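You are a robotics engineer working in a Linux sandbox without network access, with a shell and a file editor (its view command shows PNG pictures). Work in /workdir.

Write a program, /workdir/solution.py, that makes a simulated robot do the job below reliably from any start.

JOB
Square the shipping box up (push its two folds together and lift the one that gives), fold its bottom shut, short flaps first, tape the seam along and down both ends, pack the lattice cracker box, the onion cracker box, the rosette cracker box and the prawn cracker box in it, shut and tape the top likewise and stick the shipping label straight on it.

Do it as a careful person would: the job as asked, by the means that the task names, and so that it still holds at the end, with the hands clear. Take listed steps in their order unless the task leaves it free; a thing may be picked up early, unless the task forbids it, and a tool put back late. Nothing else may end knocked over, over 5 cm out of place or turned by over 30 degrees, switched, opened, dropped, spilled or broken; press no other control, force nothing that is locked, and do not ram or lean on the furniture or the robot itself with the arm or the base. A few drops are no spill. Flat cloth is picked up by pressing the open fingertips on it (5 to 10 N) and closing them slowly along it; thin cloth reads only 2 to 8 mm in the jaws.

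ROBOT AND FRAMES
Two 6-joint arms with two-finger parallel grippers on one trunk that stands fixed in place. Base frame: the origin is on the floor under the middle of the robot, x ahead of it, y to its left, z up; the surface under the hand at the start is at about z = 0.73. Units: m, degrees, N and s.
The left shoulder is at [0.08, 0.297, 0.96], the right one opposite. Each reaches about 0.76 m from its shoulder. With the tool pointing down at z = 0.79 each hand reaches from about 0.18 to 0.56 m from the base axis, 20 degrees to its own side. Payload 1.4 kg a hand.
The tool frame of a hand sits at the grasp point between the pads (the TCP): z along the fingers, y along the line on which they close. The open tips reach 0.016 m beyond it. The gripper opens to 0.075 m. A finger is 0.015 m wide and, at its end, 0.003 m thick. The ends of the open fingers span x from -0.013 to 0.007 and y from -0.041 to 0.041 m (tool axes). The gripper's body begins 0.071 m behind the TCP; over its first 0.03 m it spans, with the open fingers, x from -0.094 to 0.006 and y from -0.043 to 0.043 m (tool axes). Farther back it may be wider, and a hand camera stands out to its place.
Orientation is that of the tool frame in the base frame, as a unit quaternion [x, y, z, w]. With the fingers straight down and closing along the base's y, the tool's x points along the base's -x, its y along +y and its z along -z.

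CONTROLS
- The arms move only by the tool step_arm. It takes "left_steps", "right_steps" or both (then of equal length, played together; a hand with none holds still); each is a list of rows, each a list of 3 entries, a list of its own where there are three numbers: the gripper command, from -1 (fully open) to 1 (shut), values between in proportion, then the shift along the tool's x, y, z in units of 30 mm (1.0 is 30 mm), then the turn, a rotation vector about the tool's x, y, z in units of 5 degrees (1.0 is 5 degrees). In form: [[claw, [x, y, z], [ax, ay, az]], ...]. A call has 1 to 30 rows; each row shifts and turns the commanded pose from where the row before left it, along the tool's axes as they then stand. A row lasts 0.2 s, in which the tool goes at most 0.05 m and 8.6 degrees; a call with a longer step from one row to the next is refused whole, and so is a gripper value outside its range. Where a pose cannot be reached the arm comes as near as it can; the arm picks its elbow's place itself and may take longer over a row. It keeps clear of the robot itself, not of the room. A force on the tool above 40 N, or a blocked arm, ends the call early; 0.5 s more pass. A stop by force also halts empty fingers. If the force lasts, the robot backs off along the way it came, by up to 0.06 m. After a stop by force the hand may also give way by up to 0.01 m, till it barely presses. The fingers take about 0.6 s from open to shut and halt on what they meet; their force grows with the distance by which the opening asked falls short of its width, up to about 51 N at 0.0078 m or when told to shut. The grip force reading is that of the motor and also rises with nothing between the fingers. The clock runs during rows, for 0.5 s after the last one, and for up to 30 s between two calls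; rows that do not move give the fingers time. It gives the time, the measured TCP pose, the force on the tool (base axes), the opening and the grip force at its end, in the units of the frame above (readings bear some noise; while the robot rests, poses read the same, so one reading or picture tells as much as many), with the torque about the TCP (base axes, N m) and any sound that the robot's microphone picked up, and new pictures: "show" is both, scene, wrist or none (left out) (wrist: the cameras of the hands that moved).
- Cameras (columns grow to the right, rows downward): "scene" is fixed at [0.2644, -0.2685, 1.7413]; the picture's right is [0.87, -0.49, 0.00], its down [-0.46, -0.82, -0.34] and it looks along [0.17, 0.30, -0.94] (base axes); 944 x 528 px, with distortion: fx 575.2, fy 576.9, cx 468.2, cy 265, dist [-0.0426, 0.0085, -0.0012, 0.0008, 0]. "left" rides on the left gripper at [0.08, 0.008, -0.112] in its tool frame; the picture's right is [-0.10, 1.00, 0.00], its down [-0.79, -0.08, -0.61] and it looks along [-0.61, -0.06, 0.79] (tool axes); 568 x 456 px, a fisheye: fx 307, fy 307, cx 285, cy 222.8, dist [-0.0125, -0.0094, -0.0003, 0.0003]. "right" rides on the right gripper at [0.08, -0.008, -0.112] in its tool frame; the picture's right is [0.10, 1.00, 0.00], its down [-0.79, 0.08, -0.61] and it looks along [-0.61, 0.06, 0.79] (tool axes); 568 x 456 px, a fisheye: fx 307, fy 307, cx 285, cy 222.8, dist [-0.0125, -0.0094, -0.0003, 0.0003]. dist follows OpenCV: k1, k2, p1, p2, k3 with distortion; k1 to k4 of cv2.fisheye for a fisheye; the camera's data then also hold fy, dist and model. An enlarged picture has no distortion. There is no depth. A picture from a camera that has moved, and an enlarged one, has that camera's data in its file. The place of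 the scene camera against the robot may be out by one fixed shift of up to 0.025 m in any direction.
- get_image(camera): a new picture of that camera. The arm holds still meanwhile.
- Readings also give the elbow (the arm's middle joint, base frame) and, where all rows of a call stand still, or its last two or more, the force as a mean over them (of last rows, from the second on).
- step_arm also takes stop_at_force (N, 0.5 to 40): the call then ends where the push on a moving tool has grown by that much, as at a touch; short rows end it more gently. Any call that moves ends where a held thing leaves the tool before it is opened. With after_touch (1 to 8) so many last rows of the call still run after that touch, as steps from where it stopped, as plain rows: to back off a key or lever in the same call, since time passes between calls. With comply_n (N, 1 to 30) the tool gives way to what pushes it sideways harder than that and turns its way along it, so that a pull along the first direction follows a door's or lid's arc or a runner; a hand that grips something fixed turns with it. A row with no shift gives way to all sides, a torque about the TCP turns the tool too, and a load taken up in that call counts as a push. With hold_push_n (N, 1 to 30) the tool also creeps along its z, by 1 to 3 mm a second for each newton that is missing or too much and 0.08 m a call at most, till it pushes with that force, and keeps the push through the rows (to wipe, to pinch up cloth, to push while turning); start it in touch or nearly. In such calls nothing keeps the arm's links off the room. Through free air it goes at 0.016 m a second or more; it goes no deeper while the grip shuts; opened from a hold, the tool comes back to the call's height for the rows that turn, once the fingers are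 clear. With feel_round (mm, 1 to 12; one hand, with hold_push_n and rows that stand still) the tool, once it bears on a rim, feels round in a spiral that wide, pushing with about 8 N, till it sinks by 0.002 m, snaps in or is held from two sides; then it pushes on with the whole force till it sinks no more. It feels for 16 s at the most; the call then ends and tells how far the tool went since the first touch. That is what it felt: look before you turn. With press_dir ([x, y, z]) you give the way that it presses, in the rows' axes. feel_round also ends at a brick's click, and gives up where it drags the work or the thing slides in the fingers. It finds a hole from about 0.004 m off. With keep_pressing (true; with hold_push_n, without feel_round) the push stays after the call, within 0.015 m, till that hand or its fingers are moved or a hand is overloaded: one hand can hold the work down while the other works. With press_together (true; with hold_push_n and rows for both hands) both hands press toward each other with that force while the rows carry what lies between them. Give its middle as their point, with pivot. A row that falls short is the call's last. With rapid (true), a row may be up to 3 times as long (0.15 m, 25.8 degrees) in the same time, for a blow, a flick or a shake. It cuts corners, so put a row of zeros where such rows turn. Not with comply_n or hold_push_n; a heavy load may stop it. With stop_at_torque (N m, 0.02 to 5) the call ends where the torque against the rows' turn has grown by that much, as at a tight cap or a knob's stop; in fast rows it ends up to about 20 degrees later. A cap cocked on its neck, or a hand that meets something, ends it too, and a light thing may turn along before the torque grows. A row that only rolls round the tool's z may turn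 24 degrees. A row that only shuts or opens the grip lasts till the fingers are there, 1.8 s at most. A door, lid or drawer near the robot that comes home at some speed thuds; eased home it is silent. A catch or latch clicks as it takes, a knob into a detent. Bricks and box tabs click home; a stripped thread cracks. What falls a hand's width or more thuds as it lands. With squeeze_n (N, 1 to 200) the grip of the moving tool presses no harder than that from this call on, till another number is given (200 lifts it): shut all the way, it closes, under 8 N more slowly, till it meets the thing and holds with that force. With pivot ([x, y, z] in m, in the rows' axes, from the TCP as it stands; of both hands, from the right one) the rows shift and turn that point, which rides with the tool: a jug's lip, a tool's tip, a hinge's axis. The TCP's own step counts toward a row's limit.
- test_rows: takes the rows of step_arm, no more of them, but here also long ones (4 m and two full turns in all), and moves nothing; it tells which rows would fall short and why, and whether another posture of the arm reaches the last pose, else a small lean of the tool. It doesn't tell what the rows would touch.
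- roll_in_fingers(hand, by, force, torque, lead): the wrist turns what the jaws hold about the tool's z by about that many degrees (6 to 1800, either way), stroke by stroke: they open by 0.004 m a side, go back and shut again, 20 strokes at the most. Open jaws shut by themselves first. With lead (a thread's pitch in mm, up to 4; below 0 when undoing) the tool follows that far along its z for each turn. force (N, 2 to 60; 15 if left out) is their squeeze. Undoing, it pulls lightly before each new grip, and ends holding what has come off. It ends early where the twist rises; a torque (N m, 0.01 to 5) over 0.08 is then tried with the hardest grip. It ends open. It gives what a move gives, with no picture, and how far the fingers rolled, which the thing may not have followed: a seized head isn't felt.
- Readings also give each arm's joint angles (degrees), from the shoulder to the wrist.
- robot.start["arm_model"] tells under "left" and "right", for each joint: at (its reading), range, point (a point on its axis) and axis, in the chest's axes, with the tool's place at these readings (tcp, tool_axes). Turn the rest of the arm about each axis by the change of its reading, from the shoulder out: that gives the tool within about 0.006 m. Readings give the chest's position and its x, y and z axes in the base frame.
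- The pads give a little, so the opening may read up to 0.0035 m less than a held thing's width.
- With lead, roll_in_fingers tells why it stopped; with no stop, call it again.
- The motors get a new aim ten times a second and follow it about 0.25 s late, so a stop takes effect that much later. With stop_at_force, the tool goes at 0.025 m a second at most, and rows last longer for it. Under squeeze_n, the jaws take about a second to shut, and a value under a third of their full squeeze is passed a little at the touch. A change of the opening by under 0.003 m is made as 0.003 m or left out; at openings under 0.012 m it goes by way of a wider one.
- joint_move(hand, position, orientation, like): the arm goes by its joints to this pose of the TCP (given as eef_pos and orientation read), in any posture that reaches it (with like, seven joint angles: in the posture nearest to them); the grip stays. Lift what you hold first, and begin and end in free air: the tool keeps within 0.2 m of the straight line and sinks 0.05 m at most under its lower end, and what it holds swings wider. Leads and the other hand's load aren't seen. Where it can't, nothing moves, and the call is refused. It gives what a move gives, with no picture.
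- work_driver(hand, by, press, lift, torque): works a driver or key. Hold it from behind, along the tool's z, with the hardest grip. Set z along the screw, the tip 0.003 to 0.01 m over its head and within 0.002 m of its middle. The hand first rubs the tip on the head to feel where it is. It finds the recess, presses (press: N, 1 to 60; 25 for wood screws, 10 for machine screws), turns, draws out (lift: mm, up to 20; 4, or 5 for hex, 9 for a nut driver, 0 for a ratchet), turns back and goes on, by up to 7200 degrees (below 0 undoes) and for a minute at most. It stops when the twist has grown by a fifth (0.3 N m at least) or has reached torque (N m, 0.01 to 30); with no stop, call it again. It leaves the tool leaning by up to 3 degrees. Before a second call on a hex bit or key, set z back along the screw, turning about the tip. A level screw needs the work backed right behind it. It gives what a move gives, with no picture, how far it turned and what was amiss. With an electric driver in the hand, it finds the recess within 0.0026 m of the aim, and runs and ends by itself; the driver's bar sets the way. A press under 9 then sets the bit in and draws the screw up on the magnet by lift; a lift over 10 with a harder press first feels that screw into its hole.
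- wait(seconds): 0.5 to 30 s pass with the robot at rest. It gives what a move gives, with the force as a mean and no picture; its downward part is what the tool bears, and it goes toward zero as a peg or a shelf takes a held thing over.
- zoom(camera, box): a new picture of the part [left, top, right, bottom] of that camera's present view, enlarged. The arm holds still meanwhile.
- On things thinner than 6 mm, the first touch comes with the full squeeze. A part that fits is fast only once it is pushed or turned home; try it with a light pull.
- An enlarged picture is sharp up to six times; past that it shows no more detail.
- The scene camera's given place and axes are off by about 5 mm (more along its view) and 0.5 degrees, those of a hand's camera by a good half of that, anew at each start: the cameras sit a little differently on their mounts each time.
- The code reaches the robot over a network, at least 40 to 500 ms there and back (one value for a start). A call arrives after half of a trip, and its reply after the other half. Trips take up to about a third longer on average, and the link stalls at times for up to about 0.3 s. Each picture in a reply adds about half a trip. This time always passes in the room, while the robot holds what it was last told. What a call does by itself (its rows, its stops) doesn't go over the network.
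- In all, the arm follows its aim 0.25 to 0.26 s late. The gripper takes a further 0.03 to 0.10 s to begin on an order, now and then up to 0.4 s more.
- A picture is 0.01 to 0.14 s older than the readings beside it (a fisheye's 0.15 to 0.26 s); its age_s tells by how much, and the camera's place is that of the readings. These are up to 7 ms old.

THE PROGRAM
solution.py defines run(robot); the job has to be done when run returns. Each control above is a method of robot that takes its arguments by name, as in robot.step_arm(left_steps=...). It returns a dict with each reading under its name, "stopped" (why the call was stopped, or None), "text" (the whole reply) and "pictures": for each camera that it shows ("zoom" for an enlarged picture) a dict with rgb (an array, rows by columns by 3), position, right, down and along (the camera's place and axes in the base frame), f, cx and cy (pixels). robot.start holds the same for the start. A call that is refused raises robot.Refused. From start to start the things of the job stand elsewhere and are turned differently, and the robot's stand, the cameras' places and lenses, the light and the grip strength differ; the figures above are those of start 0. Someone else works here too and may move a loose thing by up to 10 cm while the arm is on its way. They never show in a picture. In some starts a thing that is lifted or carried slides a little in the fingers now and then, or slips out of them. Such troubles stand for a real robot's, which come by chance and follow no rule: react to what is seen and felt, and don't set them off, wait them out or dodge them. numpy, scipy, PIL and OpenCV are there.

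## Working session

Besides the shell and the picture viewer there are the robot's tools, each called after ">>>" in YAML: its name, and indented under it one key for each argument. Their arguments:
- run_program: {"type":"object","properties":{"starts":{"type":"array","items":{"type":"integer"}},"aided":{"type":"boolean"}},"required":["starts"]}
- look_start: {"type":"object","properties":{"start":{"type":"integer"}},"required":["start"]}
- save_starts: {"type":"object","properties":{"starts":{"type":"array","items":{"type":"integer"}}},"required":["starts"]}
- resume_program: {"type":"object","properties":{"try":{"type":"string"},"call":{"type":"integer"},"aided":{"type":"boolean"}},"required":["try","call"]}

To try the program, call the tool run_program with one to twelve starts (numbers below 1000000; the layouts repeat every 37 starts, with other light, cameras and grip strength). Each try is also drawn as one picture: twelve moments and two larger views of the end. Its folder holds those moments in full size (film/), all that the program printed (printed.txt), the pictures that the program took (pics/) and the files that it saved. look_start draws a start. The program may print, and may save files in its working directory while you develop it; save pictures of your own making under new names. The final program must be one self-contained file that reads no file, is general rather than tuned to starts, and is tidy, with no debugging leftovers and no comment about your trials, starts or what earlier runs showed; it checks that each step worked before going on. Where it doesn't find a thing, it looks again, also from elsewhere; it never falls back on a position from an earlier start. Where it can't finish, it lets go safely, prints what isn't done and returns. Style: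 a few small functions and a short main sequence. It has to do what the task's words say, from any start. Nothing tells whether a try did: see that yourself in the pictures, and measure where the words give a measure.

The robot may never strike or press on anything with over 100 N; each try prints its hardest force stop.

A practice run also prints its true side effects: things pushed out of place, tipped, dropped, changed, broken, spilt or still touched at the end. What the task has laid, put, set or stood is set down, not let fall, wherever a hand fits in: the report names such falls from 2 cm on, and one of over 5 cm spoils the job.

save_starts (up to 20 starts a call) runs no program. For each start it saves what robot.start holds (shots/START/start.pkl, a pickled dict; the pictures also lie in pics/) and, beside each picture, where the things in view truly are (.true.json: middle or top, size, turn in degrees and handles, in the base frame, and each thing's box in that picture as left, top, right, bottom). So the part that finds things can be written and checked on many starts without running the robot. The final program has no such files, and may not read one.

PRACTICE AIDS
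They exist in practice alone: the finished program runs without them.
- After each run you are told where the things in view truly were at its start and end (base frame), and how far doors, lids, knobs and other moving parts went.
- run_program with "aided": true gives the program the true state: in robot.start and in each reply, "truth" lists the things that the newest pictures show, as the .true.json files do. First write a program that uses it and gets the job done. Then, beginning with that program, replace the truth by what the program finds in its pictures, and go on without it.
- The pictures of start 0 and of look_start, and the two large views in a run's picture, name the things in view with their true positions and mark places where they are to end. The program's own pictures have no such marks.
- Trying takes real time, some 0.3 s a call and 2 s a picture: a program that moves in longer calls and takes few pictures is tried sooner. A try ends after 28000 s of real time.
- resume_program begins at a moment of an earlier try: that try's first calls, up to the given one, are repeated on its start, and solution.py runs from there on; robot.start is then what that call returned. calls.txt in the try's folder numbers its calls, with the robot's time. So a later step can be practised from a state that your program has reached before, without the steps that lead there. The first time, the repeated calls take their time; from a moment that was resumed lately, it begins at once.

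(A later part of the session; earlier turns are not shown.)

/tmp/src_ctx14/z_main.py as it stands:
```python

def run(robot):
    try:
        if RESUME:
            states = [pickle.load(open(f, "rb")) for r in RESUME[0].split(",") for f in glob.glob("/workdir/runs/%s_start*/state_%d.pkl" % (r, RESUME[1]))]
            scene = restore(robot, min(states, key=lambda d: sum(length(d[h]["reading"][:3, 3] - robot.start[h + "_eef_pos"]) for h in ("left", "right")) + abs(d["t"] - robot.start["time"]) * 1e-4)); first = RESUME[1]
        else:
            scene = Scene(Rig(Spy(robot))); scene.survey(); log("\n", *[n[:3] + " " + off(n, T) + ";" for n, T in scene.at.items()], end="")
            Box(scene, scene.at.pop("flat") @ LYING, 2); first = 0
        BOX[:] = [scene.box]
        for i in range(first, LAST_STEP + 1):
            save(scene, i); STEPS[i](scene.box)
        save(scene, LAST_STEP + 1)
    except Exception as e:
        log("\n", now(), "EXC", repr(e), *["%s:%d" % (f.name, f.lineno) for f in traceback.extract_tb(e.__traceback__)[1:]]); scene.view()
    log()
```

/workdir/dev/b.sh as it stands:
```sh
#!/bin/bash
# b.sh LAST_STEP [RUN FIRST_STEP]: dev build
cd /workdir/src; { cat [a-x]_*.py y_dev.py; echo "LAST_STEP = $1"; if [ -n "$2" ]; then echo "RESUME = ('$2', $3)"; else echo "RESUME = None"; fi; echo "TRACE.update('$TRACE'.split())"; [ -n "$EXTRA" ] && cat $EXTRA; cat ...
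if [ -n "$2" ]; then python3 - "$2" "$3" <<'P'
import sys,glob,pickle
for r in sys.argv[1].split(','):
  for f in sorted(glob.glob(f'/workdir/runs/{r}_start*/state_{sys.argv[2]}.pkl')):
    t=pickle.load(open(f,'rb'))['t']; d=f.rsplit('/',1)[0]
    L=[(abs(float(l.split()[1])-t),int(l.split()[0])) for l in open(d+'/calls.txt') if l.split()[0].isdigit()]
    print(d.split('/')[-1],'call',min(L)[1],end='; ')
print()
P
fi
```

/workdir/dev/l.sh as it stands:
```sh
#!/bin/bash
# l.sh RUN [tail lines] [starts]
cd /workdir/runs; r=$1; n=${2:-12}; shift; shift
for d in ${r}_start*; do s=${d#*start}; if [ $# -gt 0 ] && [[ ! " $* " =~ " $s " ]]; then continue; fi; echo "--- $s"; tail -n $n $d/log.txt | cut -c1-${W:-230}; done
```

```bash
cd /workdir; dev/b.sh 12
```

```text
(no output)
```

>>> run_program:
  starts: [74,75,76,77,79,81,82,85]
  aided: true

```text
start 74: the program ran to its end; ended at 561 s after 362 calls; force stops 0; side effects: none; picture: runs/105_start74/film.png
truly, at the start (base frame, m): shipping box middle [0.4, -0.038, 0.732], turned -90.0 degrees; lattice cracker box middle [0.329, 0.128, 0.749], turned 60.0 degrees; shipping box inside top [0.355, -0.038, 0.813], turned -90.0 degrees; onion cracker box middle [0.285, 0.36, 0.749], turned -170.0 degrees; rosette cracker box middle [0.394, 0.35, 0.749], turned -1.0 degrees; prawn cracker box middle [0.42, 0.261, 0.749], turned 22.0 degrees; shipping label middle [0.525, 0.212, 0.805], turned -90.0 degrees; shipping box left bottom flap middle [0.313, -0.008, 0.738], turned to 0.0 degrees (shut 90.0, open 0.0); shipping box front bottom flap middle [0.309, -0.038, 0.732], turned to 0.0 degrees (shut 90.0, open 0.0); shipping box left wall middle [0.4, -0.008, 0.738], turned to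 2.0 degrees (shut 90.0, open 0.0); shipping box back bottom flap middle [0.309, -0.198, 0.741], turned to 0.0 degrees (shut 90.0, open 0.0); shipping box left top flap middle [0.487, -0.008, 0.738], turned to 0.0 degrees (shut 90.0, open 0.0); shipping box front top flap middle [0.491, -0.038, 0.732], turned to 0.0 degrees (shut 90.0, open 0.0); shipping box back wall middle [0.4, -0.198, 0.741], turned to 178.0 degrees (shut 90.0, open 0.0); shipping box back top flap middle [0.491, -0.198, 0.741], turned to 0.0 degrees (shut 90.0, open 0.0); label feeder middle [0.551, 0.212, 0.767], turned -90.0 degrees
truly, at the end (base frame, m): shipping box middle [0.428, -0.2, 0.861], turned -30.0 degrees; lattice cracker box middle [0.329, 0.128, 0.749], turned 60.0 degrees; shipping box inside top [0.469, -0.129, 0.906], turned -30.0 degrees; onion cracker box middle [0.285, 0.36, 0.749], turned -170.0 degrees; rosette cracker box middle [0.394, 0.35, 0.749], turned -1.0 degrees; prawn cracker box middle [0.42, 0.261, 0.749], turned 22.0 degrees; shipping label middle [0.525, 0.212, 0.805], turned -90.0 degrees; label feeder middle [0.551, 0.212, 0.767], turned -90.0 degrees; shipping box left wall middle [0.375, -0.075, 0.861], turned to 87.6 degrees (shut 90.0, open 0.0); shipping box left bottom flap middle [0.41, -0.097, 0.909], turned to 88.9 degrees (shut 90.0, open 0.0); shipping box left top flap middle [0.375, -0.075, 0.774], turned to -0.6 degrees (shut 90.0, open 0.0); shipping box back wall middle [0.516, -0.062, 0.861], turned to 92.4 degrees (shut 90.0, open 0.0); shipping box back bottom flap middle [0.499, -0.09, 0.936], turned to 53.3 degrees (shut 90.0, open 0.0); shipping box back top flap middle [0.516, -0.061, 0.77], turned to -1.2 degrees (shut 90.0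, open 0.0)
truly, parts that move: shipping box left bottom flap turns from 90 (shut) to 0 (open) degrees: 0 at the start, -1.6 to 165.6 on the way, 88.9 at the end; shipping box front bottom flap turns from 90 (shut) to 0 (open) degrees: 0 at the start, -4.8 to 90.3 on the way, 53.3 at the end; shipping box left wall turns from 90 (shut) to 0 (open) degrees: 2 at the start, 2 to 111.9 on the way, 87.6 at the end; shipping box back bottom flap turns from 90 (shut) to 0 (open) degrees: 0 at the start, -5.6 to 90.3 on the way, 53.3 at the end; shipping box left top flap turns from 90 (shut) to 0 (open) degrees: 0 at the start, -0.7 to 0 on the way, -0.6 at the end; shipping box front top flap turns from 90 (shut) to 0 (open) degrees: 0 at the start, -4.3 to 1.6 on the way, 0.2 at the end; shipping box back wall turns from 90 (shut) to 0 (open) degrees: 178 at the start, 68.1 to 178 on the way, 92.4 at the end; shipping box back top flap turns from 90 (shut) to 0 (open) degrees: 0 at the start, -1.2 to 2.3 on the way, -1.2 at the end

start 75: the program ran to its end; ended at 1255 s after 810 calls; force stops 0; side effects: none; picture: runs/105_start75/film.png
truly, at the start (base frame, m): shipping box middle [0.327, -0.093, 0.732], turned -70.0 degrees; lattice cracker box middle [0.273, 0.194, 0.749], turned -102.0 degrees; shipping box inside top [0.285, -0.108, 0.813], turned -70.0 degrees; onion cracker box middle [0.317, 0.377, 0.749], turned 155.0 degrees; rosette cracker box middle [0.4, 0.124, 0.749], turned 132.0 degrees; prawn cracker box middle [0.57, 0.304, 0.749], turned -126.0 degrees; shipping label middle [0.514, 0.154, 0.805], turned -88.0 degrees; shipping box left wall middle [0.317, -0.065, 0.738], turned to 2.0 degrees (shut 90.0,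 open 0.0); shipping box left top flap middle [0.399, -0.035, 0.738], turned to 0.0 degrees (shut 90.0, open 0.0); shipping box left bottom flap middle [0.235, -0.094, 0.738], turned to 0.0 degrees (shut 90.0, open 0.0); shipping box front top flap middle [0.413, -0.062, 0.732], turned to 0.0 degrees (shut 90.0, open 0.0); shipping box front bottom flap middle [0.241, -0.124, 0.732], turned to 0.0 degrees (shut 90.0, open 0.0); shipping box back wall middle [0.381, -0.243, 0.741], turned to 178.0 degrees (shut 90.0, open 0.0); shipping box back top flap middle [0.467, -0.213, 0.741], turned to 0.0 degrees (shut 90.0, open 0.0); shipping box back bottom flap middle [0.295, -0.274, 0.741], turned to 0.0 degrees (shut 90.0, open 0.0); label feeder middle [0.54, 0.155, 0.767], turned -88.0 degrees
truly, at the end (base frame, m): shipping box middle [0.385, -0.199, 0.782], turned 133.0 degrees; shipping label middle [0.466, -0.128, 0.835], turned -137.0 degrees; red tape gun middle [0.419, -0.411, 0.759], turned 17.0 degrees
truly, parts that move: shipping box left wall turns from 90 (shut) to 0 (open) degrees: 2 at the start, 2 to 109.9 on the way, 91.5 at the end; shipping box left top flap turns from 90 (shut) to 0 (open) degrees: 0 at the start, -1.1 to 94.4 on the way, 90 at the end; shipping box left bottom flap turns from 90 (shut) to 0 (open) degrees: 0 at the start, -1.7 to 163.1 on the way, 89.7 at the end; shipping box front top flap turns from 90 (shut) to 0 (open) degrees: 0 at the start, -4.9 to 90.3 on the way, 90.1 at the end; shipping box front bottom flap turns from 90 (shut) to 0 (open) degrees: 0 at the start, -4 to 90.3 on the way, 90 at the end; shipping box back wall turns from 90 (shut) to 0 (open) degrees: 178 at the start, 70.1 to 178 on the way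, 88.5 at the end; shipping box back top flap turns from 90 (shut) to 0 (open) degrees: 0 at the start, -2 to 90.3 on the way, 90.3 at the end; shipping box back bottom flap turns from 90 (shut) to 0 (open) degrees: 0 at the start, -6.2 to 90.3 on the way, 90 at the end

start 76: the program ran to its end; ended at 410 s after 250 calls; force stops 2, the hardest at 42 N; side effects: order carton front bottom is still touched; picture: runs/105_start76/film.png
truly, at the start (base frame, m): lattice cracker box middle [0.39, 0.107, 0.749], turned -87.0 degrees; shipping box inside top [0.455, -0.088, 0.813], turned -90.0 degrees; onion cracker box middle [0.365, 0.262, 0.749], turned -58.0 degrees; rosette cracker box middle [0.534, 0.097, 0.749], turned 105.0 degrees; prawn cracker box middle [0.487, 0.32, 0.749], turned 146.0 degrees; shipping label middle [0.625, 0.162, 0.805], turned -90.0 degrees; shipping box left bottom flap middle [0.413, -0.058, 0.738], turned to 0.0 degrees (shut 90.0, open 0.0); shipping box front bottom flap middle [0.409, -0.088, 0.732], turned to 0.0 degrees (shut 90.0, open 0.0); shipping box left wall middle [0.5, -0.058, 0.738], turned to 2.0 degrees (shut 90.0, open 0.0); shipping box back bottom flap middle [0.409, -0.248, 0.741], turned to 0.0 degrees (shut 90.0, open 0.0); shipping box back wall middle [0.5, -0.248, 0.741], turned to 178.0 degrees (shut 90.0, open 0.0); shipping box left top flap middle [0.587, -0.058, 0.738], turned to 0.0 degrees (shut 90.0, open 0.0); shipping box front top flap middle [0.591, -0.088, 0.732], turned to 0.0 degrees (shut 90.0, open 0.0); label feeder middle [0.651, 0.162, 0.767], turned -90.0 degrees; shipping box back top flap middle [0.591, -0.248, 0.741], turned to 0.0 degrees (shut 90.0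, open 0.0)
truly, at the end (base frame, m): shipping box middle [0.36, -0.056, 0.86], turned -86.0 degrees; lattice cracker box middle [0.389, 0.111, 0.749], turned -85.0 degrees; shipping box inside top [0.442, -0.05, 0.905], turned -86.0 degrees; rosette cracker box middle [0.534, 0.098, 0.749], turned 105.0 degrees; prawn cracker box middle [0.487, 0.32, 0.749], turned 146.0 degrees; shipping label middle [0.625, 0.162, 0.805], turned -90.0 degrees; shipping box front bottom flap middle [0.36, -0.056, 0.952], turned to 0.1 degrees (shut 90.0, open 0.0); shipping box left bottom flap middle [0.433, 0.055, 0.948], turned to -1.2 degrees (shut 90.0, open 0.0); shipping box left wall middle [0.434, 0.055, 0.861], turned to 84.9 degrees (shut 90.0, open 0.0); shipping box back bottom flap middle [0.522, -0.058, 0.953], turned to 1.5 degrees (shut 90.0, open 0.0); shipping box front top flap middle [0.353, -0.057, 0.77], turned to -11.3 degrees (shut 90.0, open 0.0); shipping box back wall middle [0.524, -0.058, 0.861], turned to 95.1 degrees (shut 90.0, open 0.0); shipping box left top flap middle [0.434, 0.054, 0.773], turned to 1.0 degrees (shut 90.0, open 0.0); shipping box right bottom flap middle [0.451, -0.149, 0.872], turned to 151.6 degrees (shut 90.0, open 0.0); shipping box right wall middle [0.451, -0.169, 0.861], turned to 84.9 degrees (shut 90.0, open 0.0); shipping box back top flap middle [0.525, -0.058, 0.77], turned to 0.1 degrees (shut 90.0, open 0.0)
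truly, parts that move: shipping box left bottom flap turns from 90 (shut) to 0 (open) degrees: 0 at the start, -2.2 to 0.4 on the way, -1.2 at the end; shipping box front bottom flap turns from 90 (shut) to 0 (open) degrees: 0 at the start, -4.2 to 0.9 on the way, 0.1 at the end; shipping box left wall turns from 90 (shut) to 0 (open) degrees: 2 at the start, 2 to 111.1 on the way, 84.9 at the end; shipping box back bottom flap turns from 90 (shut) to 0 (open) degrees: 0 at the start, -5.3 to 2.7 on the way, 1.5 at the end; shipping box back wall turns from 90 (shut) to 0 (open) degrees: 178 at the start, 68.9 to 178 on the way, 95.1 at the end; shipping box left top flap turns from 90 (shut) to 0 (open) degrees: 0 at the start, -1.2 to 4 on the way, 1 at the end; shipping box front top flap turns from 90 (shut) to 0 (open) degrees: 0 at the start, -21 to 2 on the way, -11.3 at the end; shipping box back top flap turns from 90 (shut) to 0 (open) degrees: 0 at the start, -0.5 to 1.7 on the way, 0.1 at the end

start 77: the program ran to its end; ended at 1354 s after 772 calls; force stops 0; side effects: none; picture: runs/105_start77/film.png
truly, at the start (base frame, m): shipping box middle [0.496, -0.051, 0.732], turned -70.0 degrees; lattice cracker box middle [0.39, 0.188, 0.749], turned -113.0 degrees; shipping box inside top [0.454, -0.066, 0.813], turned -70.0 degrees; onion cracker box middle [0.387, 0.364, 0.749], turned -160.0 degrees; rosette cracker box middle [0.508, 0.14, 0.749], turned 65.0 degrees; prawn cracker box middle [0.522, 0.268, 0.749], turned 59.0 degrees; shipping label middle [0.644, 0.243, 0.805], turned -107.0 degrees; shipping box left bottom flap middle [0.404, -0.052, 0.738], turned to 0.0 degrees (shut 90.0, open 0.0); shipping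 box front bottom flap middle [0.41, -0.082, 0.732], turned to 0.0 degrees (shut 90.0, open 0.0); shipping box left wall middle [0.486, -0.022, 0.738], turned to 2.0 degrees (shut 90.0, open 0.0); shipping box back bottom flap middle [0.465, -0.232, 0.741], turned to 0.0 degrees (shut 90.0, open 0.0); shipping box left top flap middle [0.568, 0.007, 0.738], turned to 0.0 degrees (shut 90.0, open 0.0); shipping box front top flap middle [0.582, -0.02, 0.732], turned to 0.0 degrees (shut 90.0, open 0.0); shipping box back wall middle [0.55, -0.201, 0.741], turned to 178.0 degrees (shut 90.0, open 0.0); label feeder middle [0.669, 0.235, 0.767], turned -107.0 degrees; shipping box back top flap middle [0.636, -0.17, 0.741], turned to 0.0 degrees (shut 90.0, open 0.0)
truly, at the end (base frame, m): shipping box middle [0.398, -0.203, 0.782], turned 131.0 degrees; shipping label middle [0.479, -0.129, 0.836], turned -140.0 degrees
truly, parts that move: shipping box left bottom flap turns from 90 (shut) to 0 (open) degrees: 0 at the start, -2.2 to 164.7 on the way, 89.7 at the end; shipping box front bottom flap turns from 90 (shut) to 0 (open) degrees: 0 at the start, -3.9 to 90.3 on the way, 90 at the end; shipping box left wall turns from 90 (shut) to 0 (open) degrees: 2 at the start, 2 to 111.9 on the way, 91.6 at the end; shipping box back bottom flap turns from 90 (shut) to 0 (open) degrees: 0 at the start, -6.1 to 90.3 on the way, 90 at the end; shipping box left top flap turns from 90 (shut) to 0 (open) degrees: 0 at the start, -1.9 to 97.7 on the way, 90 at the end; shipping box front top flap turns from 90 (shut) to 0 (open) degrees: 0 at the start, -3.7 to 90.3 on the way, 90.1 at the end; shipping box back wall turns from 90 (shut) to 0 (open) degrees: 178 at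 the start, 68.1 to 178 on the way, 88.4 at the end; shipping box back top flap turns from 90 (shut) to 0 (open) degrees: 0 at the start, -2 to 90.3 on the way, 90.3 at the end

start 79: the program ran to its end; ended at 549 s after 359 calls; force stops 0; side effects: none; picture: runs/105_start79/film.png
truly, at the start (base frame, m): shipping box middle [0.468, -0.085, 0.732], turned -72.0 degrees; lattice cracker box middle [0.423, 0.102, 0.749], turned -65.0 degrees; shipping box inside top [0.426, -0.099, 0.813], turned -72.0 degrees; onion cracker box middle [0.45, 0.247, 0.749], turned 88.0 degrees; rosette cracker box middle [0.555, 0.097, 0.749], turned -18.0 degrees; prawn cracker box middle [0.473, 0.348, 0.749], turned 3.0 degrees; shipping label middle [0.675, 0.216, 0.805], turned -64.0 degrees; shipping box left bottom flap middle [0.376, -0.083, 0.738], turned to 0.0 degrees (shut 90.0, open 0.0); shipping box front bottom flap middle [0.381, -0.113, 0.732], turned to 0.0 degrees (shut 90.0, open 0.0); shipping box left wall middle [0.459, -0.056, 0.738], turned to 2.0 degrees (shut 90.0, open 0.0); shipping box back bottom flap middle [0.43, -0.265, 0.741], turned to 0.0 degrees (shut 90.0, open 0.0); shipping box left top flap middle [0.542, -0.029, 0.738], turned to 0.0 degrees (shut 90.0, open 0.0); shipping box front top flap middle [0.555, -0.057, 0.732], turned to 0.0 degrees (shut 90.0, open 0.0); shipping box back wall middle [0.517, -0.237, 0.741], turned to 178.0 degrees (shut 90.0, open 0.0); shipping box back top flap middle [0.604, -0.209, 0.741], turned to 0.0 degrees (shut 90.0, open 0.0); label feeder middle [0.699, 0.227, 0.767], turned -64.0 degrees
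truly, at the end (base frame, m): shipping box middle [0.442, -0.222, 0.861], turned -39.0 degrees; lattice cracker box middle [0.421, 0.112, 0.749], turned -70.0 degrees; shipping box inside top [0.494, -0.158, 0.906], turned -39.0 degrees; onion cracker box middle [0.45, 0.247, 0.749], turned 88.0 degrees; rosette cracker box middle [0.555, 0.097, 0.749], turned -18.0 degrees; prawn cracker box middle [0.473, 0.348, 0.749], turned 3.0 degrees; shipping label middle [0.675, 0.216, 0.805], turned -64.0 degrees; red tape gun middle [0.547, -0.541, 0.759], turned 38.0 degrees; shipping box right wall middle [0.583, -0.231, 0.861], turned to 87.6 degrees (shut 90.0, open 0.0); shipping box right top flap middle [0.583, -0.231, 0.774], turned to 0.1 degrees (shut 90.0, open 0.0); shipping box left wall middle [0.41, -0.09, 0.861], turned to 87.6 degrees (shut 90.0, open 0.0); shipping box front top flap middle [0.442, -0.222, 0.77], turned to 0.0 degrees (shut 90.0, open 0.0); shipping box left bottom flap middle [0.44, -0.117, 0.909], turned to 89.0 degrees (shut 90.0, open 0.0); shipping box right bottom flap middle [0.553, -0.204, 0.908], turned to 89.8 degrees (shut 90.0, open 0.0); shipping box left top flap middle [0.411, -0.09, 0.774], turned to 1.0 degrees (shut 90.0, open 0.0); shipping box front bottom flap middle [0.463, -0.197, 0.937], turned to 52.9 degrees (shut 90.0, open 0.0)
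truly, parts that move: shipping box left bottom flap turns from 90 (shut) to 0 (open) degrees: 0 at the start, -1.6 to 166.3 on the way, 89 at the end; shipping box front bottom flap turns from 90 (shut) to 0 (open) degrees: 0 at the start, -2.3 to 90.3 on the way, 52.9 at the end; shipping box left wall turns from 90 (shut) to 0 (open) degrees: 2 at the start, 2 to 109.1 on the way, 87.6 at the end; shipping box back bottom flap turns from 90 (shut) to 0 (open) degrees: 0 at the start, -5.6 to 90.3 on the way, 53.3 at the end; shipping box left top flap turns from 90 (shut) to 0 (open) degrees: 0 at the start, -1 to 1.5 on the way, 1 at the end; shipping box front top flap turns from 90 (shut) to 0 (open) degrees: 0 at the start, -7 to 2.3 on the way, 0 at the end; shipping box back wall turns from 90 (shut) to 0 (open) degrees: 178 at the start, 70.9 to 178 on the way, 92.4 at the end; shipping box back top flap turns from 90 (shut) to 0 (open) degrees: 0 at the start, -1 to 4.4 on the way, -1 at the end

start 81: the program ran to its end; ended at 1249 s after 721 calls; force stops 0; side effects: none; picture: runs/105_start81/film.png
truly, at the start (base frame, m): shipping box middle [0.463, -0.044, 0.732], turned -126.0 degrees; lattice cracker box middle [0.281, 0.165, 0.749], turned 89.0 degrees; shipping box inside top [0.427, -0.017, 0.813], turned -126.0 degrees; onion cracker box middle [0.279, 0.308, 0.749], turned 77.0 degrees; rosette cracker box middle [0.432, 0.175, 0.749], turned -72.0 degrees; prawn cracker box middle [0.408, 0.31, 0.749], turned -113.0 degrees; shipping label middle [0.552, 0.202, 0.805], turned -100.0 degrees; shipping box back bottom flap middle [0.296, -0.12, 0.741], turned to 0.0 degrees (shut 90.0, open 0.0); shipping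 box front bottom flap middle [0.389, 0.01, 0.732], turned to 0.0 degrees (shut 90.0, open 0.0); shipping box left bottom flap middle [0.41, 0.032, 0.738], turned to 0.0 degrees (shut 90.0, open 0.0); shipping box right bottom flap middle [0.282, -0.147, 0.735], turned to -0.0 degrees (shut 90.0, open 0.0); shipping box back wall middle [0.37, -0.173, 0.741], turned to 178.0 degrees (shut 90.0, open 0.0); shipping box left wall middle [0.481, -0.019, 0.738], turned to 2.0 degrees (shut 90.0, open 0.0); label feeder middle [0.577, 0.198, 0.767], turned -100.0 degrees; shipping box back top flap middle [0.444, -0.227, 0.741], turned to 0.0 degrees (shut 90.0, open 0.0); shipping box front top flap middle [0.538, -0.097, 0.732], turned to 0.0 degrees (shut 90.0, open 0.0)
truly, at the end (base frame, m): shipping box middle [0.46, -0.216, 0.782], turned 138.0 degrees; lattice cracker box middle [0.592, -0.162, 0.794], turned 141.0 degrees; prawn cracker box middle [0.588, -0.161, 0.756], turned 137.0 degrees; shipping label middle [0.552, 0.202, 0.805], turned -100.0 degrees; red tape gun middle [0.407, -0.564, 0.759], turned 26.0 degrees; label feeder middle [0.577, 0.198, 0.767], turned -100.0 degrees; shipping box right wall middle [0.432, -0.082, 0.782], turned to 91.3 degrees (shut 90.0, open 0.0); shipping box right top flap middle [0.462, -0.11, 0.829], turned to 89.6 degrees (shut 90.0, open 0.0); shipping box front top flap middle [0.482, -0.192, 0.857], turned to 53.3 degrees (shut 90.0, open 0.0); shipping box back top flap middle [0.55, -0.121, 0.858], turned to 52.4 degrees (shut 90.0, open 0.0); shipping box left wall middle [0.599, -0.231, 0.782], turned to 91.3 degrees (shut 90.0, open 0.0)
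truly, parts that move: shipping box back bottom flap turns from 90 (shut) to 0 (open) degrees: 0 at the start, -5.2 to 90.3 on the way, 90 at the end; shipping box front bottom flap turns from 90 (shut) to 0 (open) degrees: 0 at the start, -3.6 to 90.3 on the way, 90 at the end; shipping box left bottom flap turns from 90 (shut) to 0 (open) degrees: 0 at the start, -1.4 to 163.1 on the way, 89.7 at the end; shipping box right bottom flap turns from 90 (shut) to 0 (open) degrees: -0 at the start, -0 to 150.1 on the way, 89.7 at the end; shipping box back wall turns from 90 (shut) to 0 (open) degrees: 178 at the start, 72.2 to 178 on the way, 88.7 at the end; shipping box left wall turns from 90 (shut) to 0 (open) degrees: 2 at the start, 2 to 107.8 on the way, 91.3 at the end; shipping box back top flap turns from 90 (shut) to 0 (open) degrees: 0 at the start, -2.8 to 90.3 on the way, 52.4 at the end; shipping box front top flap turns from 90 (shut) to 0 (open) degrees: 0 at the start, -4.6 to 90.3 on the way, 53.3 at the end

start 82: the program ran to its end; ended at 1437 s after 857 calls; force stops 0; side effects: none; picture: runs/105_start82/film.png
truly, at the start (base frame, m): shipping box middle [0.487, -0.112, 0.732], turned -61.0 degrees; lattice cracker box middle [0.383, 0.096, 0.749], turned -2.0 degrees; shipping box inside top [0.448, -0.134, 0.813], turned -61.0 degrees; onion cracker box middle [0.408, 0.229, 0.749], turned -55.0 degrees; rosette cracker box middle [0.49, 0.093, 0.749], turned -77.0 degrees; prawn cracker box middle [0.517, 0.21, 0.749], turned 75.0 degrees; shipping label middle [0.617, 0.159, 0.805], turned -91.0 degrees; shipping box left bottom flap middle [0.396, -0.128, 0.738], turned to 0.0 degrees (shut 90.0, open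 0.0); shipping box front bottom flap middle [0.407, -0.156, 0.732], turned to 0.0 degrees (shut 90.0, open 0.0); shipping box left wall middle [0.472, -0.086, 0.738], turned to 2.0 degrees (shut 90.0, open 0.0); label feeder middle [0.643, 0.159, 0.767], turned -91.0 degrees; shipping box left top flap middle [0.549, -0.044, 0.738], turned to 0.0 degrees (shut 90.0, open 0.0); shipping box front top flap middle [0.567, -0.068, 0.732], turned to 0.0 degrees (shut 90.0, open 0.0); shipping box back bottom flap middle [0.483, -0.296, 0.741], turned to 0.0 degrees (shut 90.0, open 0.0); shipping box back wall middle [0.564, -0.252, 0.741], turned to 178.0 degrees (shut 90.0, open 0.0)
truly, at the end (base frame, m): shipping box middle [0.438, -0.209, 0.782], turned 138.0 degrees; shipping label middle [0.512, -0.129, 0.836], turned -132.0 degrees
truly, parts that move: shipping box left bottom flap turns from 90 (shut) to 0 (open) degrees: 0 at the start, -2.1 to 165.7 on the way, 89.7 at the end; shipping box front bottom flap turns from 90 (shut) to 0 (open) degrees: 0 at the start, -2.5 to 90.3 on the way, 90 at the end; shipping box left wall turns from 90 (shut) to 0 (open) degrees: 2 at the start, 2 to 108.3 on the way, 91.6 at the end; shipping box left top flap turns from 90 (shut) to 0 (open) degrees: 0 at the start, -4.2 to 95.3 on the way, 89.9 at the end; shipping box front top flap turns from 90 (shut) to 0 (open) degrees: 0 at the start, -4.6 to 90.3 on the way, 90.1 at the end; shipping box back bottom flap turns from 90 (shut) to 0 (open) degrees: 0 at the start, -6.4 to 90.3 on the way, 90 at the end; shipping box back wall turns from 90 (shut) to 0 (open) degrees: 178 at the start, 71.7 to 178 on the way, 88.4 at the end; shipping box back top flap turns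 from 90 (shut) to 0 (open) degrees: 0 at the start, -2.5 to 90.2 on the way, 90.2 at the end

start 85: the program ran to its end; ended at 760 s after 467 calls; force stops 2, the hardest at 43 N; side effects: none; picture: runs/105_start85/film.png
truly, at the start (base frame, m): shipping box middle [0.427, -0.158, 0.732], turned -75.0 degrees; lattice cracker box middle [0.337, 0.126, 0.749], turned 79.0 degrees; shipping box inside top [0.384, -0.17, 0.813], turned -75.0 degrees; onion cracker box middle [0.336, 0.259, 0.749], turned 59.0 degrees; rosette cracker box middle [0.486, 0.085, 0.749], turned 176.0 degrees; prawn cracker box middle [0.449, 0.225, 0.749], turned -26.0 degrees; shipping label middle [0.606, 0.197, 0.805], turned -80.0 degrees; shipping box left bottom flap middle [0.335, -0.152, 0.738], turned to 0.0 degrees (shut 90.0, open 0.0); shipping box front bottom flap middle [0.339, -0.182, 0.732], turned to 0.0 degrees (shut 90.0, open 0.0); shipping box left wall middle [0.419, -0.129, 0.738], turned to 2.0 degrees (shut 90.0, open 0.0); shipping box left top flap middle [0.504, -0.106, 0.738], turned to 0.0 degrees (shut 90.0, open 0.0); shipping box front top flap middle [0.515, -0.134, 0.732], turned to 0.0 degrees (shut 90.0, open 0.0); shipping box back bottom flap middle [0.381, -0.336, 0.741], turned to 0.0 degrees (shut 90.0, open 0.0); shipping box back wall middle [0.469, -0.312, 0.741], turned to 178.0 degrees (shut 90.0, open 0.0); label feeder middle [0.632, 0.201, 0.767], turned -80.0 degrees; shipping box back top flap middle [0.557, -0.288, 0.741], turned to 0.0 degrees (shut 90.0, open 0.0)
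truly, at the end (base frame, m): shipping box middle [0.43, -0.241, 0.782], turned 164.0 degrees; lattice cracker box middle [0.337, 0.126, 0.749], turned 79.0 degrees; shipping box inside top [0.452, -0.163, 0.738], turned 164.0 degrees; onion cracker box middle [0.336, 0.259, 0.749], turned 59.0 degrees; rosette cracker box middle [0.486, 0.112, 0.749], turned 158.0 degrees; prawn cracker box middle [0.449, 0.225, 0.749], turned -26.0 degrees; shipping label middle [0.606, 0.197, 0.805], turned -80.0 degrees; shipping box right top flap middle [0.349, -0.133, 0.87], turned to 1.4 degrees (shut 90.0, open 0.0); shipping box right wall middle [0.348, -0.133, 0.782], turned to 92.1 degrees (shut 90.0, open 0.0); shipping box back top flap middle [0.48, -0.086, 0.874], turned to 1.2 degrees (shut 90.0, open 0.0); shipping box right bottom flap middle [0.386, -0.146, 0.737], turned to 91.6 degrees (shut 90.0, open 0.0); shipping box front top flap middle [0.428, -0.247, 0.873], turned to -8.3 degrees (shut 90.0, open 0.0); shipping box back wall middle [0.48, -0.086, 0.782], turned to 87.9 degrees (shut 90.0, open 0.0); shipping box back bottom flap middle [0.469, -0.125, 0.732], turned to 90.1 degrees (shut 90.0, open 0.0); shipping box front bottom flap middle [0.441, -0.202, 0.732], turned to 90.2 degrees (shut 90.0, open 0.0); shipping box left top flap middle [0.562, -0.194, 0.87], turned to 1.0 degrees (shut 90.0, open 0.0)
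truly, parts that move: shipping box left bottom flap turns from 90 (shut) to 0 (open) degrees: 0 at the start, -2.3 to 167.7 on the way, 89.9 at the end; shipping box front bottom flap turns from 90 (shut) to 0 (open) degrees: 0 at the start, -3.6 to 90.4 on the way, 90.2 at the end; shipping box left wall turns from 90 (shut) to 0 (open) degrees: 2 at the start, 2 to 111.7 on the way, 92.1 at the end; shipping box left top flap turns from 90 (shut) to 0 (open) degrees: 0 at the start, -1 to 6.1 on the way, 1 at the end; shipping box front top flap turns from 90 (shut) to 0 (open) degrees: 0 at the start, -21.7 to 1.4 on the way, -8.3 at the end; shipping box back bottom flap turns from 90 (shut) to 0 (open) degrees: 0 at the start, -5.9 to 90.3 on the way, 90.1 at the end; shipping box back wall turns from 90 (shut) to 0 (open) degrees: 178 at the start, 68.3 to 178 on the way, 87.9 at the end; shipping box back top flap turns from 90 (shut) to 0 (open) degrees: 0 at the start, -1 to 4.4 on the way, 1.2 at the end
```

```bash
cd /workdir; W=260 dev/l.sh 105 9 74 76 79 81 85; W=200 dev/l.sh 105 7 75 77 82
```

```text
--- 74
 #234 fold_long (0.457,-0.110,-39) mv15 87[92,95,-6,57] 64 T88[87,90,-1,54] e10,3,-7/1 l1,-1,-2 r-1,1,-0 
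 #270 fold_long (0.476,-0.102,-35) mv19 91[92,95,90,31] 81 T92[90,90,90,30] e9,5,-0/1 l-3,-1,-0 r-1,4,1  [l gap77/15 q1,3,2,10,-2,2 f8] [l gap75/14 q1,3,3,7,-2,2 f10]
 #286 fold_long (0.475,-0.107,-35) mv5 91[90,90,91,91] 76 T92[90,90,90,90] e10,2,-0/1 l0,-1,1 r1,2,-1 
== 5 tape_seam #286 t=422
 #286 take r gun 8 gun 13,1/1; w22 True <rip> <snap> <rip> [l gap83/16 q0,5,3,6,6,1 f12] [l gap76/15 q0,4,3,6,5,1 f11] [l gap77/14 q0,4,3,6,6,0 f10] [l gap77/14 q0,4,4,5,6,0 f12]
 #344 put gun (0.370,-0.605,30) STOP 348 pped in row 5 (right hand): the held thing left the tool; the comma [r gap9/1 q0,1,0,-0,-0,0 f2] gun -34,104/-49;
 #361 tape_seam (0.483,-0.128,-30) mv22 89[90,90,90,90] 84 T88[89,-,-,53] e11,3,-0/0 l0,-1,1 
 #361 EXC Trouble('the tape does not hold the seam') tape_seam:1780 check:26

--- 76
 #195 look (0.407,-0.112,-94) mv6 86[-5,46,-0,-1] 76/38 T85[-1,152,-0,0] e-8,-2,-2/-0 l-2,-3,-2 r-0,2,-1 
 #204 look (0.407,-0.110,-94) mv4 85[-4,46,-1,-1] 73/73/78 T84[-1,156,-0,0] e-8,-2,-0/-1 l-1,-2,-2 r-1,3,-0 
 #216 look (0.414,-0.098,-92) mv8 85[-5,31,-2,-2] 73/31 T84[-1,156,-0,0] e-10,-2,-0/-0 l-1,0,-3 r0,-2,-0  [r gap65/13 q5,4,3,-7,-11,3 f30] [r gap65/13 q5,4,3,-7,-11,3 f30] [r gap65/13 q5,4,3,-7,-10,3 f31] [r gap69/13 q5,5,3,-6,-10,3 f32] [r gap66/11 q5,6,3,-7,
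 #226 look (0.438,-0.058,-85) mv54 86[-3,83,0,-1] 7/8/9/71/39/71 T84[-1,155,1,0] e-9,-2,2/-0 l-0,-1,-1 r-0,1,2 
 #231 take (0.436,-0.061,-85) mv3 86[-5,83,1,-2] 71 T84[-1,155,0,0] e-8,-4,1/-0 l0,-3,-0 r-4,2,-1 
 #240 take (0.434,-0.058,-86) mv3 85[-3,83,0,-2] 66 T85[-1,154,0,0] e-9,-2,0/-0 l-1,-2,-1 
 #249 take (0.433,-0.059,-86) mv1 85[-3,84,0,-1] 62 T85[-1,152,0,2] e-9,-2,0/0 l-1,-2,-1 
 #249 EXC Trouble('the right hand cannot reach far enough') fold_short_flaps:1646 take:1366 settle:421 go:2068 go:407 play:361 as_read:246 check:26

--- 79
 #242 fold_long (0.495,-0.125,-45) mv7 88[93,90,-2,59] 68 T88[93,90,0,58] e-1,15,-6/3 l1,-0,-3 r0,-0,-0  STOP 253 pped in row 1 (left hand): the arm was blocked; the commanded pose  [r gap49/11 q1,0,-2,-9,-3,1 f2] [l gap58/13 q3,-1,-1,-3,-9,-1 f1] STOP 254 ppe
 #275 fold_long (0.498,-0.122,-42) mv5 91[92,90,90,31] 89 T92[90,90,90,31] e-2,16,-0/3 l-0,-1,-2 r-3,3,3  [l gap82/16 q0,3,2,10,-1,1 f7] [l gap81/14 q0,4,3,8,-1,1 f11]
 #292 fold_long (0.496,-0.128,-43) mv7 91[90,90,91,91] 80 T92[90,90,90,90] e-3,12,-0/2 l3,1,2 r-1,3,-0 
== 5 tape_seam #292 t=434
 #292 take r gun 7 gun 15,16/1; w22 True [l gap85/14 q-0,5,2,5,7,-0 f11] <rip> [l gap86/14 q-0,5,3,5,7,-0 f11] [l gap86/14 q0,4,4,5,8,-0 f12] [l gap87/15 q-0,4,4,5,8,-0 f12] <snap>
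 #346 put gun (0.499,-0.589,40) gun 15,17/2;
 #358 tape_seam (0.494,-0.146,-38) mv17 90[90,90,90,90] 87 T88[89,90,53,-] e-3,15,-0/2 l0,-1,1 
 #358 EXC Trouble('the tape does not hold the seam') tape_seam:1780 check:26

--- 81
 #607 fold_long (0.496,-0.159,-47) mv4 89[91,89,-4,57] 84 T88[90,89,-1,58] e3,7,4/1 l-1,-4,1 r1,0,1  [r gap61/9 q-2,5,2,-1,7,-1 f20] [r gap62/9 q-2,6,2,-3,7,-2 f22]
 #641 fold_long (0.518,-0.151,-41) mv23 88[91,89,90,32] 91 T89[90,90,90,33] e2,6,4/1 l-2,-3,1 r-0,4,2  [l gap80/15 q1,4,1,10,-1,1 f6] [l gap80/14 q1,4,2,8,-1,1 f9]
 #657 fold_long (0.519,-0.151,-41) mv1 89[90,90,90,90] 81 T89[90,90,90,90] e3,6,4/1 l2,-2,4 r0,1,-0 
== 10 tape_seam #657 t=1120
 #657 take r gun 8 gun 10,2/1; w24 True [l gap86/14 q0,5,2,6,4,1 f9] [l gap100/18 q1,5,3,8,3,2 f11] [l gap94/17 q1,5,3,8,5,1 f11] [l gap91/17 q0,5,2,8,6,1 f10] [l gap64/11 q0,3,2,5,5,0 f8]
 #707 put gun (0.320,-0.610,29) gun 12,2/1;
 #720 tape_seam (0.518,-0.151,-41) mv1 89[90,90,89,88] 89 T89[90,-,53,52] e2,5,4/1 l-0,-2,2 
 #720 EXC Trouble('the tape does not hold the seam') tape_seam:1780 check:26

--- 85
 #421 slide (0.459,-0.158,-18) mv3 92[90,90,90,91] 64 T92[90,95,90,90] e10,0,0/0 l0,-1,-1 r2,2,0 
 #425 slide (0.451,-0.163,-11) mv6 92[90,90,90,91] 66 T92[90,95,90,90] e10,1,0/0 l1,-2,-1 r1,3,-0 
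 #429 slide (0.451,-0.163,-12) mv0 92[90,90,90,91] 67 T92[90,95,90,90] e11,1,0/-0 l-1,-2,-2 r1,4,-0 
 #434 roll_over (0.453,-0.163,-12) mv2 93[90,90,90,91] 59 T92[90,95,90,90] e12,2,0/-0 l-1,-2,0 r-0,2,-0 
 #452 roll_over (0.446,-0.170,-14) mv62 93[-0,0,-1,0] 64/57/70 T88[-1,1,-8,-1] e28,-10,62/-1 l-1,-1,1 r-0,0,0  spot (0.392,-0.088,-80) 14
 #456 take (0.448,-0.170,-14) mv3 92[-2,0,-3,-0] 50/50 T88[-1,1,-8,-1] e30,-11,63/-1 l-0,-2,2 r-2,-1,-0 
 #466 take (0.448,-0.170,-14) mv0 92[-2,0,-3,-0] 25/45 T88[1,1,-8,1] e-7,-6,63/2 l-1,-1,0 r-3,-0,-1 FAILED
 #466 EXC Trouble('the box is not where it should be') turn_over:1835 take:1364 look:2119 look:1354

--- 75
 #769 stick_lab (0.456,-0.198,-47) mv3 89[90,90,89,89] 91 T88[90,90,90,90] e0,-19,4/-3 l-1,-1,0 r1,2,2 
 #790 stick_lab (0.447,-0.164,-50) mv35 89[90,90,89,89] 94 T88[90,90,90,90] e0,-19,4/-3 l1,-1,2 r1,3,2 
 #793 label_in [-0.001  0.     0.08 ] 0.94 ('-15,11,-6', '3')
== 12 tidy_up #793 t=1224
 #794 take r gun 8 gun -14,-11/-3; w22 True
 #801 put gun (0.326,-0.467,14) gun -7,-13/-2;
== 13 make_room #810 t=1255
--- 77
 #730 stick_lab (0.459,-0.194,-48) mv2 89[90,90,89,89] 93 T88[90,90,90,90] e-8,-8,4/-1 l-2,-3,-0 r0,2,2 
 #750 stick_lab (0.454,-0.160,-50) mv34 89[90,90,89,89] 90 T88[-,90,90,-] e-7,-8,4/-1 l0,-2,2 r-1,1,1 
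 #753 label_in [-0.006 -0.    -0.956] 0.95 ('-8,12,-5', '0')
== 12 tidy_up #753 t=1316
 #754 take r gun 8 gun -12,-7/-1; w22 True
 #763 put gun (0.462,-0.482,-5) gun -9,-11/-1;
== 13 make_room #772 t=1354
--- 82
 #816 stick_lab (0.500,-0.159,-41) mv1 88[90,90,90,90] 96 T88[90,90,90,90] e-0,1,4/0 l-1,-3,0 r1,1,1  [r gap63/12 q2,1,3,6,-2,2 f8]
 #836 stick_lab (0.493,-0.149,-41) mv13 88[90,90,90,90] 91 T90[-,90,90,-] e-1,1,4/1 l-0,-2,1 r1,1,1 
 #839 label_in [0.    0.001 0.012] 0.59 ('1,0,-5', '-1')
== 12 tidy_up #839 t=1398
 #840 take r gun 8 gun 5,2/0; w22 True
 #848 put gun (0.519,-0.525,-4) gun 9,-1/1;
== 13 make_room #857 t=1437
```

View /workdir/runs/105_start75/film.png

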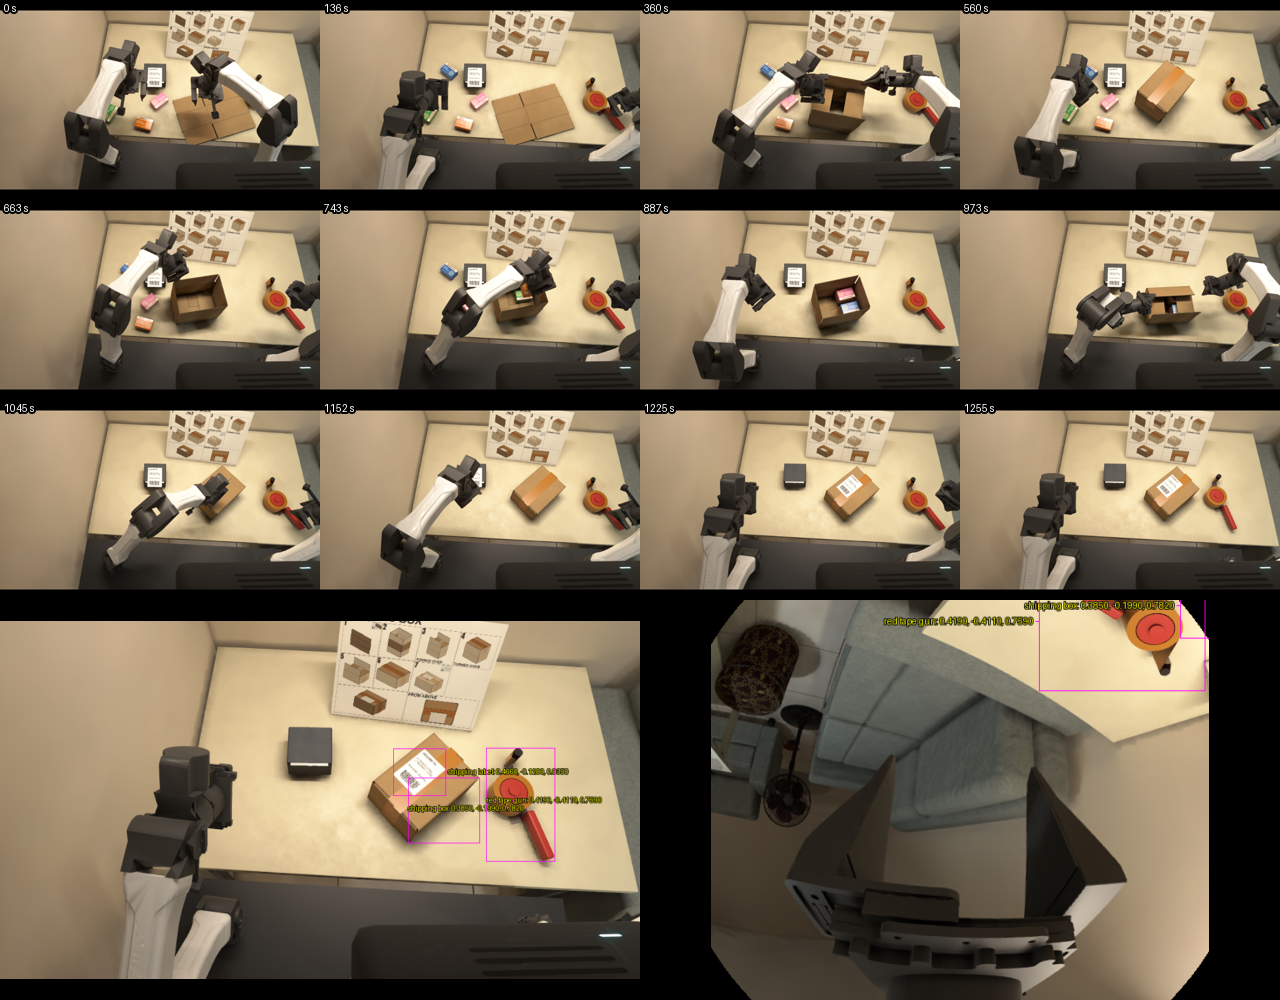

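```bash
cd /workdir; for s in 75 77 82 85; do echo "-- $s"; grep -E "take r gun" runs/105_start$s/log.txt | sed -E 's/ \[[lr] gap[^]]*\]//g' | cut -c1-200; done; grep -h "STOP 25" runs/105_start79/log.txt | cut -c1-700; ls runs/105_start75/ runs/105_start75/film; head -c 600 runs/105_start75/calls.txt
```

```text
-- 75
 #55 take r gun 8 gun -6,-14/-2; w22 True
 #70 take r gun 8 gun -13,-12/-3; w22 True
 #296 take r gun 8 gun -12,-13/-2; w22 True <rip> <rip> <rip> <rip> <rip> <rip> <rip> <rip> <rip> <rip> <rip> <rip> <snap>
 #688 take r gun 8 gun -13,-13/-2; w22 True <rip snap rip> <snap rip> <rip> <rip> <rip> <rip> <rip> <rip> <rip> <rip> <rip> <rip> <snap rip snap>
 #794 take r gun 8 gun -14,-11/-3; w22 True
-- 77
 #55 take r gun 8 gun -9,-11/-0; w22 True
 #289 take r gun 8 gun -13,-8/-1; w22 True <rip> <rip> <rip> <rip> <rip> <rip> <rip> <rip> <rip> <rip> <rip> <rip> <rip> <rip> <snap>
 #648 take r gun 8 gun -13,-8/-1; w22 True <rip snap rip> <snap rip> <rip> <rip> <rip> <rip> <rip> <rip> <rip> <rip> <rip> <rip> <rip> <rip> <rip> <rip> <rip> <snap rip snap>
 #754 take r gun 8 gun -12,-7/-1; w22 True
-- 82
 #55 take r gun 8 gun 10,-1/1; w22 True
 #293 take r gun 8 gun 3,4/0; w22 True <rip> <rip> <rip> <rip> <rip> <rip> <rip> <rip> <rip> <rip> <rip> <rip> <rip> <snap>
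 #735 take r gun 8 gun 3,2/0; w22 True <rip> <snap rip> <rip> <rip> <rip> <rip> <rip> <rip> <rip> <rip> <rip> <rip> <rip> <rip> <rip> <snap rip snap>
 #840 take r gun 8 gun 5,2/0; w22 True
-- 85
 #55 take r gun 7 gun 16,-2/1; w22 True
 #340 take r gun 8 gun 13,2/0; w22 True <rip> <rip> <rip> <rip> <rip> <rip> <rip> <rip> <rip> <rip> <rip> <rip> <snap>
 #242 fold_long (0.495,-0.125,-45) mv7 88[93,90,-2,59] 68 T88[93,90,0,58] e-1,15,-6/3 l1,-0,-3 r0,-0,-0  STOP 253 pped in row 1 (left hand): the arm was blocked; the commanded pose  [r gap49/11 q1,0,-2,-9,-3,1 f2] [l gap58/13 q3,-1,-1,-3,-9,-1 f1] STOP 254 pped in row 6 (left hand): the arm was blocked; the commanded pose  [r gap25/5 q1,1,0,-6,-2,1 f2] [l gap60/13 q2,-2,-1,-2,-9,1 f3] STOP 255 pped in row 5 (left hand): the arm was blocked; the commanded pose  [r gap19/3 q1,1,0,-3,-2,1 f3] [l gap54/11 q2,-2,-1,-2,-7,1 f2] STOP 256 pped in row 5 (left hand): the arm was blocked; the commanded pose  [r gap19/3 q1,1,0,-1,-2,1 f3] [l gap52/10 q2,-2,-1,-3,-6,1 f1] STOP 257 pped in row 5 (left han
runs/105_start75/:
calls.txt
film
film.png
find_301_13.pkl
find_359_14.pkl
find_436_15.pkl
find_436_16.pkl
find_440_17.pkl
find_466_18.pkl
find_471_19.pkl
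find_497_20.pkl
find_501_21.pkl
find_524_22.pkl
find_537_23.pkl
find_540_24.pkl
find_55_1.pkl
find_55_2.pkl
find_55_3.pkl
find_55_4.pkl
find_55_5.pkl
find_55_6.pkl
find_55_7.pkl
find_55_8.pkl
find_58_9.pkl
find_693_25.pkl
find_70_10.pkl
find_73_11.pkl
find_750_26.pkl
find_759_27.pkl
find_797_28.pkl
find_809_29.pkl
find_86_12.pkl
log.txt
look_101.pkl
look_105.pkl
look_110.pkl
look_124.pkl
look_129.pkl
look_146.pkl
look_150.pkl
look_163.pkl
look_174.pkl
look_183.pkl
look_195.pkl
look_199.pkl
look_214.pkl
look_223.pkl
look_227.pkl
look_238.pkl
look_247.pkl
look_280.pkl
look_296.pkl
look_361.pkl
look_367.pkl
look_375.pkl
look_379.pkl
look_383.pkl
look_387.pkl
look_392.pkl
look_398.pkl
look_415.pkl
look_419.pkl
look_432.pkl
look_450.pkl
look_480.pkl
look_510.pkl
look_548.pkl
look_563.pkl
look_567.pkl
look_578.pkl
look_590.pkl
look_599.pkl
look_603.pkl
look_631.pkl
look_639.pkl
look_672.pkl
look_688.pkl
look_752.pkl
look_769.pkl
look_790.pkl
look_90.pkl
look_97.pkl
pics
printed.txt
solution.py
state_0.pkl
state_1.pkl
state_10.pkl
state_11.pkl
state_12.pkl
state_13.pkl
state_2.pkl
state_3.pkl
state_4.pkl
state_5.pkl
state_6.pkl
state_7.pkl
state_8.pkl
state_9.pkl

runs/105_start75/film:
00_0s.png
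01_136s.png
02_360s.png
03_560s.png
04_663s.png
05_743s.png
06_887s.png
07_973s.png
08_1045s.png
09_1152s.png
10_1225s.png
11_1255s.png
1 3.0 s step_arm
2 8.2 s step_arm
3 13.7 s step_arm
4 14.8 s step_arm
5 14.9 s get_image
6 15.2 s get_image
7 18.4 s step_arm
8 19.4 s step_arm
9 19.6 s get_image
10 22.7 s step_arm
11 23.8 s step_arm
12 23.9 s get_image
13 24.1 s get_image
14 27.2 s step_arm
15 28.3 s step_arm
16 28.5 s get_image
17 35.0 s step_arm
18 36.0 s step_arm
19 36.2 s get_image
20 36.4 s get_image
21 39.6 s step_arm
22 40.6 s step_arm
23 40.7 s get_image
24 44.0 s step_arm
25 45.1 s step_arm
26 45.2 s get_image
27 45.4 s get_image
28 48.6 s step_arm
29 54.1 s step_arm
30 55.2 s step_arm
31 55.3 s get_image
32 55.6 s 
```

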